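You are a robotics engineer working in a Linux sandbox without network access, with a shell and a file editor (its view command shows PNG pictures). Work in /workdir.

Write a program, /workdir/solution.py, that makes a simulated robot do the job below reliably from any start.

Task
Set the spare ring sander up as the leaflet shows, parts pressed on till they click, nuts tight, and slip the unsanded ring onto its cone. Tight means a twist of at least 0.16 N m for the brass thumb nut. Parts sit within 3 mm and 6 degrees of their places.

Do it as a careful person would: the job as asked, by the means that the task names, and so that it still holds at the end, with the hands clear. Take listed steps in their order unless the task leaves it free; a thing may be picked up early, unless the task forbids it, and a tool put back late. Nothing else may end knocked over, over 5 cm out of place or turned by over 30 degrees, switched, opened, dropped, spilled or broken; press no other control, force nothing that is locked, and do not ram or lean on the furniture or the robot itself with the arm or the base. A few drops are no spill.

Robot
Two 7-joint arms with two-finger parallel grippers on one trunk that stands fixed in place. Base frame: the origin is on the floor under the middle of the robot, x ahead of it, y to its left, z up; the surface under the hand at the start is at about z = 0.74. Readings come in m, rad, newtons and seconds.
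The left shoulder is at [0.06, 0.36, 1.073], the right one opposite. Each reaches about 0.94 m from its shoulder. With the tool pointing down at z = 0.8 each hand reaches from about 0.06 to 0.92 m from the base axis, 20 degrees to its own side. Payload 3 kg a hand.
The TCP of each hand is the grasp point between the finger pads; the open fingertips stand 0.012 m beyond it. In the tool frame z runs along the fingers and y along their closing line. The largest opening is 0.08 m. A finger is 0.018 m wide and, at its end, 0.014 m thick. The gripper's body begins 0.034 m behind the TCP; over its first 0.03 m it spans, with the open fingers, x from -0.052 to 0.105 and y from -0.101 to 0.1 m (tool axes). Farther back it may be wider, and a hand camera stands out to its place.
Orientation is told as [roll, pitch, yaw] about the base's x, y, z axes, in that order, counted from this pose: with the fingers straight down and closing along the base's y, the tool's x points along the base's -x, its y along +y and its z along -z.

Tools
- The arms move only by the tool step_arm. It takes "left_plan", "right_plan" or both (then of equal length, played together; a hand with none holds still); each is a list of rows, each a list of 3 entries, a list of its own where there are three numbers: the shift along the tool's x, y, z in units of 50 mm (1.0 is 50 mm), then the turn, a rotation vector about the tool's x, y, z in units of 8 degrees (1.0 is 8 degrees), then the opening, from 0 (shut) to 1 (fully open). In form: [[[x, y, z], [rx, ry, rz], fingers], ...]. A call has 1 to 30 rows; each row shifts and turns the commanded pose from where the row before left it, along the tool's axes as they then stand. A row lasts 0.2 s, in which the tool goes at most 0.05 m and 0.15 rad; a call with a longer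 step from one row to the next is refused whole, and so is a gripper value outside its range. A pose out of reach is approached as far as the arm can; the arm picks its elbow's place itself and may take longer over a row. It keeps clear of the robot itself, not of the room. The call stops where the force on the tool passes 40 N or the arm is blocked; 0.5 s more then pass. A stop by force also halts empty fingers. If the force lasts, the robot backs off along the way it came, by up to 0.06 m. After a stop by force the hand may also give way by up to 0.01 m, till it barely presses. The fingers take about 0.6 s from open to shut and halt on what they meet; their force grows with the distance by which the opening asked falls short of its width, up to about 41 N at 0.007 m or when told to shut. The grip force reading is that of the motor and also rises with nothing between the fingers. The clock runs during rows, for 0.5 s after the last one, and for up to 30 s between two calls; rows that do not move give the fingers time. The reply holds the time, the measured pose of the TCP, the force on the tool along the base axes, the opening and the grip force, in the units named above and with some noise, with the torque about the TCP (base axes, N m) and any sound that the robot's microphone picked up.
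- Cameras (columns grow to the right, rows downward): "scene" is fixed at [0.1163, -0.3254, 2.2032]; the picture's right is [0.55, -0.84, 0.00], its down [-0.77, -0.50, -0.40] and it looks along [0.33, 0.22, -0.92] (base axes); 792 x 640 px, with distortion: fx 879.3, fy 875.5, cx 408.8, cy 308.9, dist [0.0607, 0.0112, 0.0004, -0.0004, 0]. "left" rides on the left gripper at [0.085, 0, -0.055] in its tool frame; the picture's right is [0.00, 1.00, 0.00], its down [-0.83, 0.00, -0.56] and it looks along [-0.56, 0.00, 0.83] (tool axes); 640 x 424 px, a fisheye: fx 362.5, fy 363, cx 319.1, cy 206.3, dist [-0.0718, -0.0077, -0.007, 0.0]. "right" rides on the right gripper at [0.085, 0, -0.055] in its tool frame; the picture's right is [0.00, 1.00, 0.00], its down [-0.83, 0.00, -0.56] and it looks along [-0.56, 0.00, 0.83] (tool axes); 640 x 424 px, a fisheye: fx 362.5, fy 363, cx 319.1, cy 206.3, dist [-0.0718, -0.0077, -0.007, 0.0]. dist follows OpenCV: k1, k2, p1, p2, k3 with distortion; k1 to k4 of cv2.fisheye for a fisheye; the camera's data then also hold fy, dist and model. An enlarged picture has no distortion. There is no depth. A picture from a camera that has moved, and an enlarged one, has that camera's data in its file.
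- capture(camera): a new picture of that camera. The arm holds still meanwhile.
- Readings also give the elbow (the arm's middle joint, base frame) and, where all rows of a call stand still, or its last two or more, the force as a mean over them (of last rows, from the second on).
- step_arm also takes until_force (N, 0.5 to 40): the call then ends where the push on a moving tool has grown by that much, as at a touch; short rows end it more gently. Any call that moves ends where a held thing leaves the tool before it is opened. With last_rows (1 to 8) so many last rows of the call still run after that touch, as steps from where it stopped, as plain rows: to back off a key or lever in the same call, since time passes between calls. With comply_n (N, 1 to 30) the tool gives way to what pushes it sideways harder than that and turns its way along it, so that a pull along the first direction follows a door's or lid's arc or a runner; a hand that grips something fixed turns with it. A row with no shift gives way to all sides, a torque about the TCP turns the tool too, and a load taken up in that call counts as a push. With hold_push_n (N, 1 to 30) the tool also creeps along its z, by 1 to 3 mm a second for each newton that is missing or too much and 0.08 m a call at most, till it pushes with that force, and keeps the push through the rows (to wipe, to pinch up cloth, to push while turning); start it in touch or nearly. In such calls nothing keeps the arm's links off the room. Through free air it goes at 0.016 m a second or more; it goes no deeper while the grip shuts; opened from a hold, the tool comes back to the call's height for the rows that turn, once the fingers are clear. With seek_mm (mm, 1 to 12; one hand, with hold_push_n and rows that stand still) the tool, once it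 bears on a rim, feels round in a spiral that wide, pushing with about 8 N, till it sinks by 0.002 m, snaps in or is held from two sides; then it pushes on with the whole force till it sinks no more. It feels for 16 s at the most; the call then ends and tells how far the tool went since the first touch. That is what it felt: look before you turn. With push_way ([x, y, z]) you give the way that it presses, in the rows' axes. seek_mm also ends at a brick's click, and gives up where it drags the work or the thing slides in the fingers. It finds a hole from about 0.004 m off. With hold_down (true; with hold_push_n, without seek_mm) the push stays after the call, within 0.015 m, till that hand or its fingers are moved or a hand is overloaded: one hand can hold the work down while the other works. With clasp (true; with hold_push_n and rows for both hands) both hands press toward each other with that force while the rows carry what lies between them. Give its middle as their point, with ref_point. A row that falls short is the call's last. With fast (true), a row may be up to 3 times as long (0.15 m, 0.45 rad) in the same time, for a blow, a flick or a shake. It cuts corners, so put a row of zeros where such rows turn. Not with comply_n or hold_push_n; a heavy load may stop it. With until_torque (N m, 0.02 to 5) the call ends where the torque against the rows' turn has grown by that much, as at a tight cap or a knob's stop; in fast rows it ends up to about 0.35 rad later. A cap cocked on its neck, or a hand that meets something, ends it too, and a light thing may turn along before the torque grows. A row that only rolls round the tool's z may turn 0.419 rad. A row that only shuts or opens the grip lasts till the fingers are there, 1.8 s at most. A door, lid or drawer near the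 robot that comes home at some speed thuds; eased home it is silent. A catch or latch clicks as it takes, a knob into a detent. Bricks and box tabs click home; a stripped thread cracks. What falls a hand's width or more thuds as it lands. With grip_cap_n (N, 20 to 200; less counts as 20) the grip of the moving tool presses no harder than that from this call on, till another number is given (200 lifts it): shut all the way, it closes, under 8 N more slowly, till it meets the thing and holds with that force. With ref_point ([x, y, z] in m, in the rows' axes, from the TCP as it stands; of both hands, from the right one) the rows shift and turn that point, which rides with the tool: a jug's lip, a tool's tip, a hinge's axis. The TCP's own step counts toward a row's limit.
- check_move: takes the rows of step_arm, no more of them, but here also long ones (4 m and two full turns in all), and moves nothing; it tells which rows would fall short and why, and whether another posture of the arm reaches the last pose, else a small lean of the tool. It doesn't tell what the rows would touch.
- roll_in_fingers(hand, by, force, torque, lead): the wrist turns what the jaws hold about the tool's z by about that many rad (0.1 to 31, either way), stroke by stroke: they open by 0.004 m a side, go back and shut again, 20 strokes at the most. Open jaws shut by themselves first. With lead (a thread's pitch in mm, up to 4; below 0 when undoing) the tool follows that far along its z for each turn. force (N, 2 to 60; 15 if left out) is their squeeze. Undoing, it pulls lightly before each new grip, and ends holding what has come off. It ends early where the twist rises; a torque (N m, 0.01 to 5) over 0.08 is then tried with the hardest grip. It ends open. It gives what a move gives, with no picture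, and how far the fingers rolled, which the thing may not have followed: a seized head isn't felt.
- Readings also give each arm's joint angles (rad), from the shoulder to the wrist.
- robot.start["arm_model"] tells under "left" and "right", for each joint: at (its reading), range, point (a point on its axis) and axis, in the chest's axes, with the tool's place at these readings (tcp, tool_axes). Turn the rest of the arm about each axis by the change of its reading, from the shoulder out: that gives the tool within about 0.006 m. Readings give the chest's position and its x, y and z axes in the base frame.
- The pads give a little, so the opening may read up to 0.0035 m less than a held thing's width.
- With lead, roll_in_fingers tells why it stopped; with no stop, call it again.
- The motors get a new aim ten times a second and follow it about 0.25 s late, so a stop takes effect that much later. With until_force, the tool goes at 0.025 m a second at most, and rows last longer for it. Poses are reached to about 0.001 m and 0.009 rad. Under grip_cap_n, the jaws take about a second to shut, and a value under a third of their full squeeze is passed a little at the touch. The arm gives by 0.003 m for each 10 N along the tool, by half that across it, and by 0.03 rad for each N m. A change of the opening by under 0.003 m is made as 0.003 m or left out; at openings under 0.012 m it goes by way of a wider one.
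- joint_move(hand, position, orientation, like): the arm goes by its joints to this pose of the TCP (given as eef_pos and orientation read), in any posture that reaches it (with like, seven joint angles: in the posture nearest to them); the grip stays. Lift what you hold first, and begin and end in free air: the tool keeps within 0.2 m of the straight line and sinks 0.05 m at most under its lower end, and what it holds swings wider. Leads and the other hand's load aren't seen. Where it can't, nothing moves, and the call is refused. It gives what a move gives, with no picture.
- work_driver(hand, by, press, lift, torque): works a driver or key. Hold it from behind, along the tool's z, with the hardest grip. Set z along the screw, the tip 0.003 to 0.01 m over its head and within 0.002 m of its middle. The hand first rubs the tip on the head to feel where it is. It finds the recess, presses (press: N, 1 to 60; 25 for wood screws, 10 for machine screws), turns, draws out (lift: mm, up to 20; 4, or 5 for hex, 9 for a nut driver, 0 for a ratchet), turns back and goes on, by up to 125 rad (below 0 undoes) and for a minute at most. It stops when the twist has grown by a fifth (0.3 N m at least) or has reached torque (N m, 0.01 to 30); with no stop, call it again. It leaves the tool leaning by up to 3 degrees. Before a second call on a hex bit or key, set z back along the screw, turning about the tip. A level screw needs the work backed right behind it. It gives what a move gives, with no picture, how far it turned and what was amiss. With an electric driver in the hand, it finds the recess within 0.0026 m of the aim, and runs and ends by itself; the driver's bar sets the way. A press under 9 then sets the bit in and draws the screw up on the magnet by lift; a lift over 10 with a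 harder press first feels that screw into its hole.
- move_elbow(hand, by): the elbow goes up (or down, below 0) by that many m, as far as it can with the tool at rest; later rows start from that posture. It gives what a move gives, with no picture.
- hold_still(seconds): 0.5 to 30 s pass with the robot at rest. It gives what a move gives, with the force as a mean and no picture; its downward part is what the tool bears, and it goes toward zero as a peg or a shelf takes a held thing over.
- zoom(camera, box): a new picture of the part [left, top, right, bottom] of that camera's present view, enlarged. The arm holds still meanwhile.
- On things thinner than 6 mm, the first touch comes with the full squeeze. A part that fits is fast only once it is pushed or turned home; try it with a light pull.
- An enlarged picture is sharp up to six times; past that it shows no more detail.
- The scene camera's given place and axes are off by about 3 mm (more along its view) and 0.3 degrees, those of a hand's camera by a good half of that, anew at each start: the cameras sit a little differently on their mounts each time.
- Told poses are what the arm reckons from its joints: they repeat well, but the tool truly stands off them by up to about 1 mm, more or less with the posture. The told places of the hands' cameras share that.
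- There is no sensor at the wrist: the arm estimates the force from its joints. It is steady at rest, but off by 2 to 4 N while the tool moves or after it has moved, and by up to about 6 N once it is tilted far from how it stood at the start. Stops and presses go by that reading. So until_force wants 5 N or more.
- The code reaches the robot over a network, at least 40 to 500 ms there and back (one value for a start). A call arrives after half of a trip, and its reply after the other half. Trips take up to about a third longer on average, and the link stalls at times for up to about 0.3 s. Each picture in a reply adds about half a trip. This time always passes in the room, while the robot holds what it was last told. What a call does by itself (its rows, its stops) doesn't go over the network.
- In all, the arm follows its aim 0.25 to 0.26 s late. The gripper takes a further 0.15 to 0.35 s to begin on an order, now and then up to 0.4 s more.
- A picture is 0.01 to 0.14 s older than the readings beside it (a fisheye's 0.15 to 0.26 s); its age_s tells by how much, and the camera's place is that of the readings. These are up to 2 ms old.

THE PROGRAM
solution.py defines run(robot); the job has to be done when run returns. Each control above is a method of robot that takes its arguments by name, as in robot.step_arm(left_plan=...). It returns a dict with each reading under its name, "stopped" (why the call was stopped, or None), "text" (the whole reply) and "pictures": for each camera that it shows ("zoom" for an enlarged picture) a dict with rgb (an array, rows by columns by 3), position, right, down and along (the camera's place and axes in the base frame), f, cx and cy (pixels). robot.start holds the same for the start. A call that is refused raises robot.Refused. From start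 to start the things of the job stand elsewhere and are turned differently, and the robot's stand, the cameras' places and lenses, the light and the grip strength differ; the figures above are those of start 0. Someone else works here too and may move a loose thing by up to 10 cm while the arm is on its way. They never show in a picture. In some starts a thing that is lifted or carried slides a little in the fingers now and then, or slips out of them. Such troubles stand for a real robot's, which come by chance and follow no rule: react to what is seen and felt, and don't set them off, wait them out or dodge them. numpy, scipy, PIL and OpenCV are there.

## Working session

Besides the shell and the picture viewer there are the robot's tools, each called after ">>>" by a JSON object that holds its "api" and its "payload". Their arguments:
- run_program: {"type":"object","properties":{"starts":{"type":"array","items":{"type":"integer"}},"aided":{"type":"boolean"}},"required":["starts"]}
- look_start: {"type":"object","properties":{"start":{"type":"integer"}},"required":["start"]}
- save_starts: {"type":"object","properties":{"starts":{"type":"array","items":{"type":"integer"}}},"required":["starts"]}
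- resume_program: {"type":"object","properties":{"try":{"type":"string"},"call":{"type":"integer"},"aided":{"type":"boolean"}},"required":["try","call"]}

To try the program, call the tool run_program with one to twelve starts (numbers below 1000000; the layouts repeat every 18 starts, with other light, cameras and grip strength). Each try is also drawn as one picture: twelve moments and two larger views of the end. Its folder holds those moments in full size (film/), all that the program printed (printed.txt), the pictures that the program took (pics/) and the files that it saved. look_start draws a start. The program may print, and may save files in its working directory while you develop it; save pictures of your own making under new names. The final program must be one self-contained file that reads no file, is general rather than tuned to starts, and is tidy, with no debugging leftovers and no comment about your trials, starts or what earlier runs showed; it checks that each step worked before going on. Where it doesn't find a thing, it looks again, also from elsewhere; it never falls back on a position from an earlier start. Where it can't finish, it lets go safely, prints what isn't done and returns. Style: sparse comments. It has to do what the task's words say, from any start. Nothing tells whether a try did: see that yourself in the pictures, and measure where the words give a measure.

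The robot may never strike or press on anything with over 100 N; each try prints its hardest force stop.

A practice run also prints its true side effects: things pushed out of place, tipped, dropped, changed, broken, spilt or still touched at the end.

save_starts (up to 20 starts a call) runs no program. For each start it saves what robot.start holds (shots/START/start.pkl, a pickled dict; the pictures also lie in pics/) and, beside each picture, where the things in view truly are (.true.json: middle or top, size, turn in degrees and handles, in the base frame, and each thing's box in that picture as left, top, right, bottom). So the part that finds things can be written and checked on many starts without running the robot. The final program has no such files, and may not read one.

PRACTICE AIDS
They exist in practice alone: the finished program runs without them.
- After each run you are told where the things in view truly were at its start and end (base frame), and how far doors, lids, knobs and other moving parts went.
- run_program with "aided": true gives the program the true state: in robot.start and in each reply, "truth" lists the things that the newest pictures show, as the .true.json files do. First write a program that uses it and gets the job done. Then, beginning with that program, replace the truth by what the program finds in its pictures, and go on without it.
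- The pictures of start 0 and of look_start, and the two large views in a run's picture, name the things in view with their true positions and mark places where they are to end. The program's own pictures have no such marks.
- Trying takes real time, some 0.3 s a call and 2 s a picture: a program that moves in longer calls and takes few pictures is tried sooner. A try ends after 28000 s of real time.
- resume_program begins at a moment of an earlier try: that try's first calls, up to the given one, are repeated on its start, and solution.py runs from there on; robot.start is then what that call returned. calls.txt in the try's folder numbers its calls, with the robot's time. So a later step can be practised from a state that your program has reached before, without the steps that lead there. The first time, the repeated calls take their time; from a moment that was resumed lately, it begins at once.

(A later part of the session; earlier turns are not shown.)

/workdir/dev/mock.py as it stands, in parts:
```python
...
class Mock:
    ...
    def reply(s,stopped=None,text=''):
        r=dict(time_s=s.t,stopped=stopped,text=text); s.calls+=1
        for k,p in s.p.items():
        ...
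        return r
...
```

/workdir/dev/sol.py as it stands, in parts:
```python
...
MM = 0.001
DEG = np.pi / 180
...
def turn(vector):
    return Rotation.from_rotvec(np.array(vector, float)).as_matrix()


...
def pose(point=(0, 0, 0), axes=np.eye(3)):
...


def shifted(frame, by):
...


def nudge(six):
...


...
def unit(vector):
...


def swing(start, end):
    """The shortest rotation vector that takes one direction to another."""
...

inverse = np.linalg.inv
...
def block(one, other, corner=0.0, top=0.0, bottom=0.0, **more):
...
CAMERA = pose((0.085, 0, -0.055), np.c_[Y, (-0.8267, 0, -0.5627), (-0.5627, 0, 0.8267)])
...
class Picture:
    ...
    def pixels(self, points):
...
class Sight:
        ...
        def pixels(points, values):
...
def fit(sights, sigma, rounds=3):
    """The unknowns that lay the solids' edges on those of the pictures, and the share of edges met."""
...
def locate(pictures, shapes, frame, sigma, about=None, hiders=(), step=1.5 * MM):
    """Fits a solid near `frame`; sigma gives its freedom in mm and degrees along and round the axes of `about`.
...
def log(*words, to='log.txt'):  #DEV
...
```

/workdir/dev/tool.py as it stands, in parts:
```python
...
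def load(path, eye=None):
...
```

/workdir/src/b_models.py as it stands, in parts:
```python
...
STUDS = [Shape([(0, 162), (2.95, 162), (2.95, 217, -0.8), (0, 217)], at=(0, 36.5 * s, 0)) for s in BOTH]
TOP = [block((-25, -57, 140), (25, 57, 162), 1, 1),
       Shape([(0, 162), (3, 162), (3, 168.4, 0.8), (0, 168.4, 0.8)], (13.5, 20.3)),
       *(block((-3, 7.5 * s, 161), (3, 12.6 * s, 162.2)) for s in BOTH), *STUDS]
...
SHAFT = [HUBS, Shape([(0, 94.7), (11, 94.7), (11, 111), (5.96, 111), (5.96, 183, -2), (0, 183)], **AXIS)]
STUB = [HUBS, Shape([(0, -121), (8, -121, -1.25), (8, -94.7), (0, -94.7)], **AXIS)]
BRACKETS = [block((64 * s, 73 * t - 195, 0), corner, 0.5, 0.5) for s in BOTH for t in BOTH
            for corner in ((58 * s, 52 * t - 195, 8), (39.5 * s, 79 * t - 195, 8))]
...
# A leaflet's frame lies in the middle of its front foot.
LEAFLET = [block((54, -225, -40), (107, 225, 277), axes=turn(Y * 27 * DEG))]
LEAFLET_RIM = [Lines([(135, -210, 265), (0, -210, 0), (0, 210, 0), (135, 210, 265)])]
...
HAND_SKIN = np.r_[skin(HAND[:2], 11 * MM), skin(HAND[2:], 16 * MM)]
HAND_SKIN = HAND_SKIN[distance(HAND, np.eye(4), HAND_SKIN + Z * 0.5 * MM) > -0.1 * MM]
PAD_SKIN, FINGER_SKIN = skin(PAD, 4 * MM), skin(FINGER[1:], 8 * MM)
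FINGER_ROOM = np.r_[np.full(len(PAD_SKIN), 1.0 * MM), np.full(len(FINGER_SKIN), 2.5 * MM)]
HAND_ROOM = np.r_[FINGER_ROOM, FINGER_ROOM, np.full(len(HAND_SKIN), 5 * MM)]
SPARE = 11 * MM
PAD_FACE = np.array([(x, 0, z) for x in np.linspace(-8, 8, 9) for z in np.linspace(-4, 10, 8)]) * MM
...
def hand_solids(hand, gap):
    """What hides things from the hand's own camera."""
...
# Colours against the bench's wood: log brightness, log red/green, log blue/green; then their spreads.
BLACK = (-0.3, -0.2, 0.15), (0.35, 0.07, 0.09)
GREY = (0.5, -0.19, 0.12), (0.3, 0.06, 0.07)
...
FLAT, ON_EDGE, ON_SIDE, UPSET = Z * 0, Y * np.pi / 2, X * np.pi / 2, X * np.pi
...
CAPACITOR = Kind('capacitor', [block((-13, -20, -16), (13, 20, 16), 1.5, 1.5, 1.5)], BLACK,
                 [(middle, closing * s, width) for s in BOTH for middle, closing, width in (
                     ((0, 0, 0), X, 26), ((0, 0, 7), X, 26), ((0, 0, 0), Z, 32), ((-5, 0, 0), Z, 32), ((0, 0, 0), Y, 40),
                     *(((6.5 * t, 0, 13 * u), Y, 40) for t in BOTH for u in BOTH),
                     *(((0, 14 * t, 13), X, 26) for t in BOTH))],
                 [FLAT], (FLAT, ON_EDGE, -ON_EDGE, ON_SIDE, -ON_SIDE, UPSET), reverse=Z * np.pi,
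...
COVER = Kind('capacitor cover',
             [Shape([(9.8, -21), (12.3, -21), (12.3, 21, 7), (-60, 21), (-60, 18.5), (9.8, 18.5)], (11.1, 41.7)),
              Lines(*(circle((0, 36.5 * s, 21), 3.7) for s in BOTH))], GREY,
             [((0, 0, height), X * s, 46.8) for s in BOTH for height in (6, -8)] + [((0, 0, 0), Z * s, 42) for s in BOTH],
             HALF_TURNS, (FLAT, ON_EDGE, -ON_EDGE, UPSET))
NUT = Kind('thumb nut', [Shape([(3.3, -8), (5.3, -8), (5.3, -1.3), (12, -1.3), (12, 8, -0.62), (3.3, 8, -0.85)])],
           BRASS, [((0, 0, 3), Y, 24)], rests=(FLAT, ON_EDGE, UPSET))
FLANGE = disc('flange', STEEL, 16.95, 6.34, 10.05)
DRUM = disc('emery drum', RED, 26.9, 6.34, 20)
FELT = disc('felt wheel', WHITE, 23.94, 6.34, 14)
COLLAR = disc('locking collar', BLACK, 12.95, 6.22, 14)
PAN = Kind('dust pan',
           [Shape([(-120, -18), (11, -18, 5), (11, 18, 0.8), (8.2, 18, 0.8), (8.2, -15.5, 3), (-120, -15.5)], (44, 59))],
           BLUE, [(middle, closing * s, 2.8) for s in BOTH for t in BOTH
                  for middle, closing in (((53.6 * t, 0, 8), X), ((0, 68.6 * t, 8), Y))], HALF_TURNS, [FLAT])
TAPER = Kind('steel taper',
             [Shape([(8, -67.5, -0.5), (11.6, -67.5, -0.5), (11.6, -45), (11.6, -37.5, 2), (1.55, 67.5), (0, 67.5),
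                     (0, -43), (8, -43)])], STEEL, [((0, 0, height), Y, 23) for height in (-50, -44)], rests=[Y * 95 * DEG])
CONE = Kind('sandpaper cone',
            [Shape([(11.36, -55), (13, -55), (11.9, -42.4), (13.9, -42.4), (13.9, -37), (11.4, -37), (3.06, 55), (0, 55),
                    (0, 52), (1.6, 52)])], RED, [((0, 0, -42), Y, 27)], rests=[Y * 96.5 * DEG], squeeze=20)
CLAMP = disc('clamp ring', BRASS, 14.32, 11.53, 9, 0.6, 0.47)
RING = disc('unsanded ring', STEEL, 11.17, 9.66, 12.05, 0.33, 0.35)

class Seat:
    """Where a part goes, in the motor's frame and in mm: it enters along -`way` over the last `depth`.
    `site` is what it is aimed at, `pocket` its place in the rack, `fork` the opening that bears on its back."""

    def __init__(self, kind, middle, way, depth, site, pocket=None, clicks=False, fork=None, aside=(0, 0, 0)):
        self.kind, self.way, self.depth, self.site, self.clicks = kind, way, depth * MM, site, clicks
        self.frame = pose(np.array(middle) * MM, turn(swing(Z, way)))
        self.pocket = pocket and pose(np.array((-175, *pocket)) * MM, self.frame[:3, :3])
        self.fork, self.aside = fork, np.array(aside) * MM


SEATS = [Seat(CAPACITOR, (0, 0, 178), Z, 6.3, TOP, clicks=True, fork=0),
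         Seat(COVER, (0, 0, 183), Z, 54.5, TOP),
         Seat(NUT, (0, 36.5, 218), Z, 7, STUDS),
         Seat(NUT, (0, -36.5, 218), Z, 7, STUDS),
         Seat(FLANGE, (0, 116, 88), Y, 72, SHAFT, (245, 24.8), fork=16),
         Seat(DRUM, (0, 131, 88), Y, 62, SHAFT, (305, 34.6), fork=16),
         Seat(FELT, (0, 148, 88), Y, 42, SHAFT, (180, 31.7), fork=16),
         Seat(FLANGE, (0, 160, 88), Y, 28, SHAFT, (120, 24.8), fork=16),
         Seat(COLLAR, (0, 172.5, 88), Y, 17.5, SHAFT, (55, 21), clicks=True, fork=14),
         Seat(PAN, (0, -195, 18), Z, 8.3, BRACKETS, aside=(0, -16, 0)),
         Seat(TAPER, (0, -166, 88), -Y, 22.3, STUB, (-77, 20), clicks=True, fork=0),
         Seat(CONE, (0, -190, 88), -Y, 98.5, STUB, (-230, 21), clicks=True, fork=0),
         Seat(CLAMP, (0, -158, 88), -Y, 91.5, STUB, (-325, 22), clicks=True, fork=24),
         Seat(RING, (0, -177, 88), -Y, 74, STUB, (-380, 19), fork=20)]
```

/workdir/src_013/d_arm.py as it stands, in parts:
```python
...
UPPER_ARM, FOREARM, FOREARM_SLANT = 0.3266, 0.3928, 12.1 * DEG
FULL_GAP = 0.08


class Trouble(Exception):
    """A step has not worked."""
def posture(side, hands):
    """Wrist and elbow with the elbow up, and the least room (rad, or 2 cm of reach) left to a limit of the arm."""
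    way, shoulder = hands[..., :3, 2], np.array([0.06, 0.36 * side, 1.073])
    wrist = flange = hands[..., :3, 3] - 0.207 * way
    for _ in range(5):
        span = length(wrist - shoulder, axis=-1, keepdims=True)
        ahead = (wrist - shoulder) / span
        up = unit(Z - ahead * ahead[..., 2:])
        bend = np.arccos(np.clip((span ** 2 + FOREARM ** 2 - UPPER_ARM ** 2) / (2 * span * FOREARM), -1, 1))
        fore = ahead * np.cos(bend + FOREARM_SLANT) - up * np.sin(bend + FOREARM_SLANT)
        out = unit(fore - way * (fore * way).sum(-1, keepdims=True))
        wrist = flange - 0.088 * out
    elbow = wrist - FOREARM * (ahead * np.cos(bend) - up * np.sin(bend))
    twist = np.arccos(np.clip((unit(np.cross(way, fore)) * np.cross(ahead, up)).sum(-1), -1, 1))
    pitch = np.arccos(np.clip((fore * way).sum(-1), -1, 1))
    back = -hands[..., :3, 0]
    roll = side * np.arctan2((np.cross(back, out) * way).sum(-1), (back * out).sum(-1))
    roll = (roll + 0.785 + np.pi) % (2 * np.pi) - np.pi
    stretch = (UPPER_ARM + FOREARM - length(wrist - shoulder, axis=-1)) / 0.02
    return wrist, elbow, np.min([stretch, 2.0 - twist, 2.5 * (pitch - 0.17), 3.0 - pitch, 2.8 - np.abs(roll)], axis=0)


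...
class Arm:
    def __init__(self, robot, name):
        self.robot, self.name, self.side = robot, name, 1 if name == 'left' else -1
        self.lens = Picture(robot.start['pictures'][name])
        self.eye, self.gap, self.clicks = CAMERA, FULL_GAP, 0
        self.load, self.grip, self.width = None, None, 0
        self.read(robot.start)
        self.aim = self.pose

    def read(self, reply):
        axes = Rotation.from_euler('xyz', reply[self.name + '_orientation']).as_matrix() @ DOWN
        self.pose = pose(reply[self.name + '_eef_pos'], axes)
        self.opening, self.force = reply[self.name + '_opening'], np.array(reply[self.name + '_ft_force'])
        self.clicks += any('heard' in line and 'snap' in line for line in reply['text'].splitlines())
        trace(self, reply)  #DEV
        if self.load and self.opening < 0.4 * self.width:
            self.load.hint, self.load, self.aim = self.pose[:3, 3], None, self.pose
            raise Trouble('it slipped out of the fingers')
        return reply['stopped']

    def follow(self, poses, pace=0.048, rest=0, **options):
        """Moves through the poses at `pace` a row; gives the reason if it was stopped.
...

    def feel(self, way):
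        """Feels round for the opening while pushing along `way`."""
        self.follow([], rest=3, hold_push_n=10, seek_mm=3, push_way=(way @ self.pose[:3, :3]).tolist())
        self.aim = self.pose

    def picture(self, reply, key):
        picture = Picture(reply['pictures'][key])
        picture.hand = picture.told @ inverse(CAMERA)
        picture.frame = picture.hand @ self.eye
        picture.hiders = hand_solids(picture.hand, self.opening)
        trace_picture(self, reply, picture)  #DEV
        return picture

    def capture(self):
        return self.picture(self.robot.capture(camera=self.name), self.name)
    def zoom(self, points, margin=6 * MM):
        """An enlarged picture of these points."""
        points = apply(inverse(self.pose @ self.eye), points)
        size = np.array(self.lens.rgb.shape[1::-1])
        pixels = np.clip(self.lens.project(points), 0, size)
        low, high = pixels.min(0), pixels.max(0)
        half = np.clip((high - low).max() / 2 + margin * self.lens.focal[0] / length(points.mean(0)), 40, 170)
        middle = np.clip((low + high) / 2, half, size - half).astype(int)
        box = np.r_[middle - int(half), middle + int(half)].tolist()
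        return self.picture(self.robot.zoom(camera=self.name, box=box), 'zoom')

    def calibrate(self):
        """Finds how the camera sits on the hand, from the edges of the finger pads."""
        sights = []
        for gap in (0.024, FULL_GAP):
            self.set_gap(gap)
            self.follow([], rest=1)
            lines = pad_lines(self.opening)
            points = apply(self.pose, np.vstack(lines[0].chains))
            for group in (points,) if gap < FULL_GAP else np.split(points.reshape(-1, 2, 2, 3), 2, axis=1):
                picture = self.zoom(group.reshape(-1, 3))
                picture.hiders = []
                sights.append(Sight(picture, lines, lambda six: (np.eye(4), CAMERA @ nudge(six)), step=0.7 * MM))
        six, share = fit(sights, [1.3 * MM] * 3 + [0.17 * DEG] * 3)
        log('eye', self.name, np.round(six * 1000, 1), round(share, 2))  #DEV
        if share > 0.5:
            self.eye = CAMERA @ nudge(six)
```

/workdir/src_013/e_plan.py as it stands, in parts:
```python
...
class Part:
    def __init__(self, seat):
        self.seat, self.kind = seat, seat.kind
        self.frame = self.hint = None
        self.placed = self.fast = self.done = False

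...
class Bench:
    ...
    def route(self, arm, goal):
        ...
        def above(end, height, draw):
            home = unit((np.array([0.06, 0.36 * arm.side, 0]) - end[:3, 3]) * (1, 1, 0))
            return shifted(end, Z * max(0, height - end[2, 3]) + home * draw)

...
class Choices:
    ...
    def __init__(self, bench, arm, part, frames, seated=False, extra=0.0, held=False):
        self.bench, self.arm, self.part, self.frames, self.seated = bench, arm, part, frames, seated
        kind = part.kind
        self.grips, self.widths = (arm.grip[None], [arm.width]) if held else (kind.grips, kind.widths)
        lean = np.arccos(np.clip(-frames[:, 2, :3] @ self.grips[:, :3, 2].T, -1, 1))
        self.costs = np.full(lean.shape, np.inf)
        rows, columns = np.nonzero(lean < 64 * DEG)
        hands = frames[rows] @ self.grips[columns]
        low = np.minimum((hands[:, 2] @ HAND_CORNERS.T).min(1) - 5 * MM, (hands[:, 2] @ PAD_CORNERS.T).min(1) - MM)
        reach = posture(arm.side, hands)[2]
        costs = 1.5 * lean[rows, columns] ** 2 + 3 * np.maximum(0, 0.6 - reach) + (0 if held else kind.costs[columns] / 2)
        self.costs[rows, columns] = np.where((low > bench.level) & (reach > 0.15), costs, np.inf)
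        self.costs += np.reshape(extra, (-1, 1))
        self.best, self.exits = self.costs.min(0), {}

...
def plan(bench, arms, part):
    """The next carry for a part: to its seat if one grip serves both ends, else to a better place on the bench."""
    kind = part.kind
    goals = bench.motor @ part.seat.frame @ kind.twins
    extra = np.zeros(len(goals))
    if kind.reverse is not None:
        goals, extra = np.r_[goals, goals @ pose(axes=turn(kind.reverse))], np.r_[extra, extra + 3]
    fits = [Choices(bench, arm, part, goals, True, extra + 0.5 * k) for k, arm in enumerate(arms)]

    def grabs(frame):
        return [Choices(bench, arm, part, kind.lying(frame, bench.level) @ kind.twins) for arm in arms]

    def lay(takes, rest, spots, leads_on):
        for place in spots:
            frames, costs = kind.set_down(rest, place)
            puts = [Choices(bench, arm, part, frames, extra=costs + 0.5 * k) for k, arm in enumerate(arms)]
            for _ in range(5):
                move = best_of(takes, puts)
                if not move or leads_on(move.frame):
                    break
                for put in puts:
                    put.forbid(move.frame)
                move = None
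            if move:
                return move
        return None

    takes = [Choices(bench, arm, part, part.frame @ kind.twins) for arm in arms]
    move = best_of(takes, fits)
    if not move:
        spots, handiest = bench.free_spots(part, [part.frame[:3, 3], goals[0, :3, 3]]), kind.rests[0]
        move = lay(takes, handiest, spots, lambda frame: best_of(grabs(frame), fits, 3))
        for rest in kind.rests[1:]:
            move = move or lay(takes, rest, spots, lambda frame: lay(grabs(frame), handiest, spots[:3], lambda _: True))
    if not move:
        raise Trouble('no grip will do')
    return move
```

```bash
cd /workdir
python - <<'E'
def edit(p,*pairs):
    s=open(p).read()
    for a,b in pairs:
        assert s.count(a)==1,(p,a,s.count(a)); s=s.replace(a,b)
    open(p,'w').write(s)
def between(p,a,b):
    s=open(p).read(); i=s.index(a); return s[i:s.index(b,i)] if b else s[i:]
B='src/b_models.py'
edit(B,
("LEAFLET = [block((54, -225, -40), (107, 225, 277), axes=turn(Y * 27 * DEG))]",
 "LEAFLET = [block((54, -225, -40), (107, 225, 277), axes=turn(Y * 27 * DEG)), block((50, -225, 0), (300, 225, 90))]"),
("np.full(len(FINGER_SKIN), 2.5 * MM)]","np.full(len(FINGER_SKIN), 2 * MM)]"),
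("np.full(len(HAND_SKIN), 5 * MM)]\nSPARE = 11 * MM","np.full(len(HAND_SKIN), 4 * MM)]\nSPARE = 10 * MM"),
("BLACK = (-0.3, -0.2, 0.15), (0.35, 0.07, 0.09)","BLACK = (-0.15, -0.22, 0.18), (0.45, 0.08, 0.1)"),
("rests=(FLAT, ON_EDGE, UPSET))\nFLANGE","rests=(FLAT, ON_EDGE / 2, ON_EDGE, UPSET))\nFLANGE"),
(between(B,"class Seat:",None),'''class Seat:
    """Where a part goes, in the motor's frame and in mm: it enters along -`way` over the last `depth`, and a click
    fit stops `detent` short till it is pressed. `site` is what it is aimed at, `pocket` its place in the rack,
    `fork` the opening that bears on its back, `aside` the side from which it has to come."""

    def __init__(self, kind, middle, way, depth, site, pocket=None, detent=0, fork=None, aside=(0, 0, 0)):
        self.kind, self.way, self.depth, self.site, self.detent = kind, way, depth * MM, site, detent * MM
        self.frame = pose(np.array(middle) * MM, turn(swing(Z, way)))
        self.pocket = pocket and pose(np.array((-175, *pocket)) * MM, self.frame[:3, :3])
        self.fork, self.aside = fork, np.array(aside) * MM


SEATS = [Seat(CAPACITOR, (0, 0, 178), Z, 6.3, TOP, detent=5, fork=0),
         Seat(COVER, (0, 0, 183), Z, 54.5, TOP),
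         Seat(NUT, (0, 36.5, 218), Z, 7, STUDS),
         Seat(NUT, (0, -36.5, 218), Z, 7, STUDS),
         Seat(FLANGE, (0, 116, 88), Y, 72, SHAFT, (245, 24.8), fork=16),
         Seat(DRUM, (0, 131, 88), Y, 62, SHAFT, (305, 34.6), fork=16),
         Seat(FELT, (0, 148, 88), Y, 42, SHAFT, (180, 31.7), fork=16),
         Seat(FLANGE, (0, 160, 88), Y, 28, SHAFT, (120, 24.8), fork=16),
         Seat(COLLAR, (0, 174, 88), Y, 16, SHAFT, (55, 21), detent=1.5, fork=14),
         Seat(PAN, (0, -195, 18), Z, 8.3, BRACKETS, aside=(0, -16, 0)),
         Seat(TAPER, (0, -166, 88), -Y, 22.3, STUB, (-77.5, 19.6), detent=2, fork=0),
         Seat(CONE, (0, -189, 88), -Y, 99.5, STUB, (-230, 21), detent=1.5, fork=0),
         Seat(CLAMP, (0, -156.5, 88), -Y, 92, STUB, (-325, 22), detent=2, fork=24),
         Seat(RING, (0, -176.5, 88), -Y, 73.5, STUB, (-380, 19), fork=20)]
'''))
D='src/d_arm.py'
edit(D,
("FULL_GAP = 0.08\n","FULL_GAP = 0.08\nSHOULDER = np.array([0.06, 0.36, 1.073])\n"),
("way, shoulder = hands[..., :3, 2], np.array([0.06, 0.36 * side, 1.073])","way, shoulder = hands[..., :3, 2], SHOULDER * (1, side, 1)"),
("        self.lens = Picture(robot.start['pictures'][name])\n","        self.shoulder, self.lens = SHOULDER * (1, self.side, 1), Picture(robot.start['pictures'][name])\n"),
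("        self.clicks += any('heard' in line and 'snap' in line for line in reply['text'].splitlines())\n","        self.listen(reply)\n"),
("    def read(self, reply):\n",'''    def listen(self, reply):
        sounds = ' '.join(line for line in reply['text'].splitlines() if 'heard' in line)
        self.clicks += sounds.count('snap') - sounds.count('pop')

    def read(self, reply):
'''),
("    def feel(self, way):",'''    def push(self, way, force, travel, aside=0 * Z):
        """Pushes along `way`, harder by steps up to `force`, until something clicks or gives by `travel`.

        The arm yields least toward its shoulder, so the aim is steered to keep the push straight; the tool is
        led onto the line that runs `aside` from where it begins."""
        clicks, idle, start = self.clicks, self.force, self.pose[:3, 3]
        out = unit(start - self.shoulder)
        give = (0.55 * np.eye(3) - 0.33 * np.outer(out, out)) * MM
        for wanted in (*range(7, force - 1, 4), force, force, force):
            off = start + aside - self.pose[:3, 3]
            step = give @ (wanted * way + self.force - idle) * 0.85 + (off - way * (off @ way)) * 0.6
            stopped = self.follow([shifted(self.aim, step)], 1.2 * MM, rest=3)
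            log('push', wanted, 'F', self.force - idle, 'went', (self.pose[:3, 3] - start) / MM, 'aim', (self.aim - self.pose)[:3, 3] / MM)  #DEV
            if stopped or self.clicks > clicks or (self.pose[:3, 3] - start) @ way > travel:
                break
        self.follow([pose(self.pose[:3, 3], self.aim[:3, :3])], 4 * MM, rest=2)

    def feel(self, way):'''),
("        picture.hiders = hand_solids(picture.hand, self.opening)\n",'''        picture.hiders = hand_solids(picture.hand, self.opening)
        if self.load:
            picture.hiders.append((self.load.kind.shapes, picture.hand @ inverse(self.grip)))
        self.listen(reply)
'''),
("40, 170)","40, 205)"),
("        low, high = pixels.min(0), pixels.max(0)\n","        low, high = pixels.min(0), pixels.max(0)\n"),
(between(D,"        six, share = fit(sights",None),'''        six, share = max((fit(sights, [1.8 * MM, 1.8 * MM, 3 * MM] + [0.2 * DEG] * 3) for _ in range(4)),
                         key=lambda each: each[1])
        log('eye', self.name, np.round(six * 1000, 1), round(share, 2))  #DEV
        if share > 0.7:
            self.eye = CAMERA @ nudge(six)
'''))
P='src/e_plan.py'
edit(P,
("        self.frame = self.hint = None\n","        self.frame = self.hint = self.site = None\n        self.share, self.presses = 1.0, 0\n"),
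("            home = unit((np.array([0.06, 0.36 * arm.side, 0]) - end[:3, 3]) * (1, 1, 0))\n","            home = unit((arm.shoulder - end[:3, 3]) * (1, 1, 0))\n"),
("        self.costs += np.reshape(extra, (-1, 1))\n","        self.costs += extra\n"),
("    extra = np.zeros(len(goals))\n","    extra = np.zeros((len(goals), 1))\n"),
("extra=costs + 0.5 * k)","extra=costs[:, None] + 0.5 * k)"),
("    if not move:\n        raise Trouble('no grip will do')\n    return move\n","    return move\n"),
('''to a better place on the bench."""''','''to a better place on the bench;
    None if the hand cannot get at it."""'''),
)
E
grep -n "def route" -A38 src/e_plan.py | tail -22
```

```text
64-        vias = [[]] + [[above(start, height, draws[0]), above(goal, height, draws[1])]
65-                       for draws in ((0, 0), (0.06, 0), (0, 0.06), (0.1, 0.1), (0.22, 0.22))
66-                       for height in self.level + np.array([0.08, 0.13, 0.19, 0.26, 0.32, 0.4])]
67-        for wanted, via in itertools.product((10 * MM, 4 * MM, MM), vias):
68-            for long_way in (False, True):
69-                corners = [start, *via, goal]
70-                legs = [(*pair, long_way and k == len(via) // 2) for k, pair in enumerate(zip(corners, corners[1:]))]
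71-                hands = np.vstack([glide(*leg, stride=0.015) for leg in legs])
72-                if posture(arm.side, hands)[2].min() < min(0, end_reach - 0.05):
73-                    continue
74-                away = length(hands[:, None, :3, 3] - ends[:, :3, 3], axis=-1)
75-                needed = np.minimum(wanted, (end_room + 0.15 * away).min(1) - MM)
76-                if all((clearance(hands[k::4]) >= needed[k::4]).all() for k in (2, 0, 1, 3) if k < len(hands)):
77-                    moves = [glide(*leg) for leg in legs if sum(apart(*leg[:2])) > 1e-4]
78-                    return [hand for move in moves for hand in (*move, move[-1])] or [goal]
79-        raise Trouble('no free way for the hand')
80-
81-    def viewpoint(self, arm, points, but=None, axes=None, unlike=None, span=None):
82-        """The cost and pose of a good view of the points, with the hand in `axes` if given; `unlike` is an eye
83-        to keep away from."""
84-        middle = points.mean(0)
85-        span = span or max(0.14, 2.5 * length(points - middle, axis=1).max())
```

```bash
cd /workdir && ls && wc -l src/*.py
```

```text
dev
pics
runs
shots
solution.py
src
src_013
start0
  200 src/a_core.py
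  199 src/b_models.py
  222 src/c_vision.py
  195 src/d_arm.py
  253 src/e_plan.py
  401 src/f_job.py
   36 src/z_dev.py
 1506 total
```

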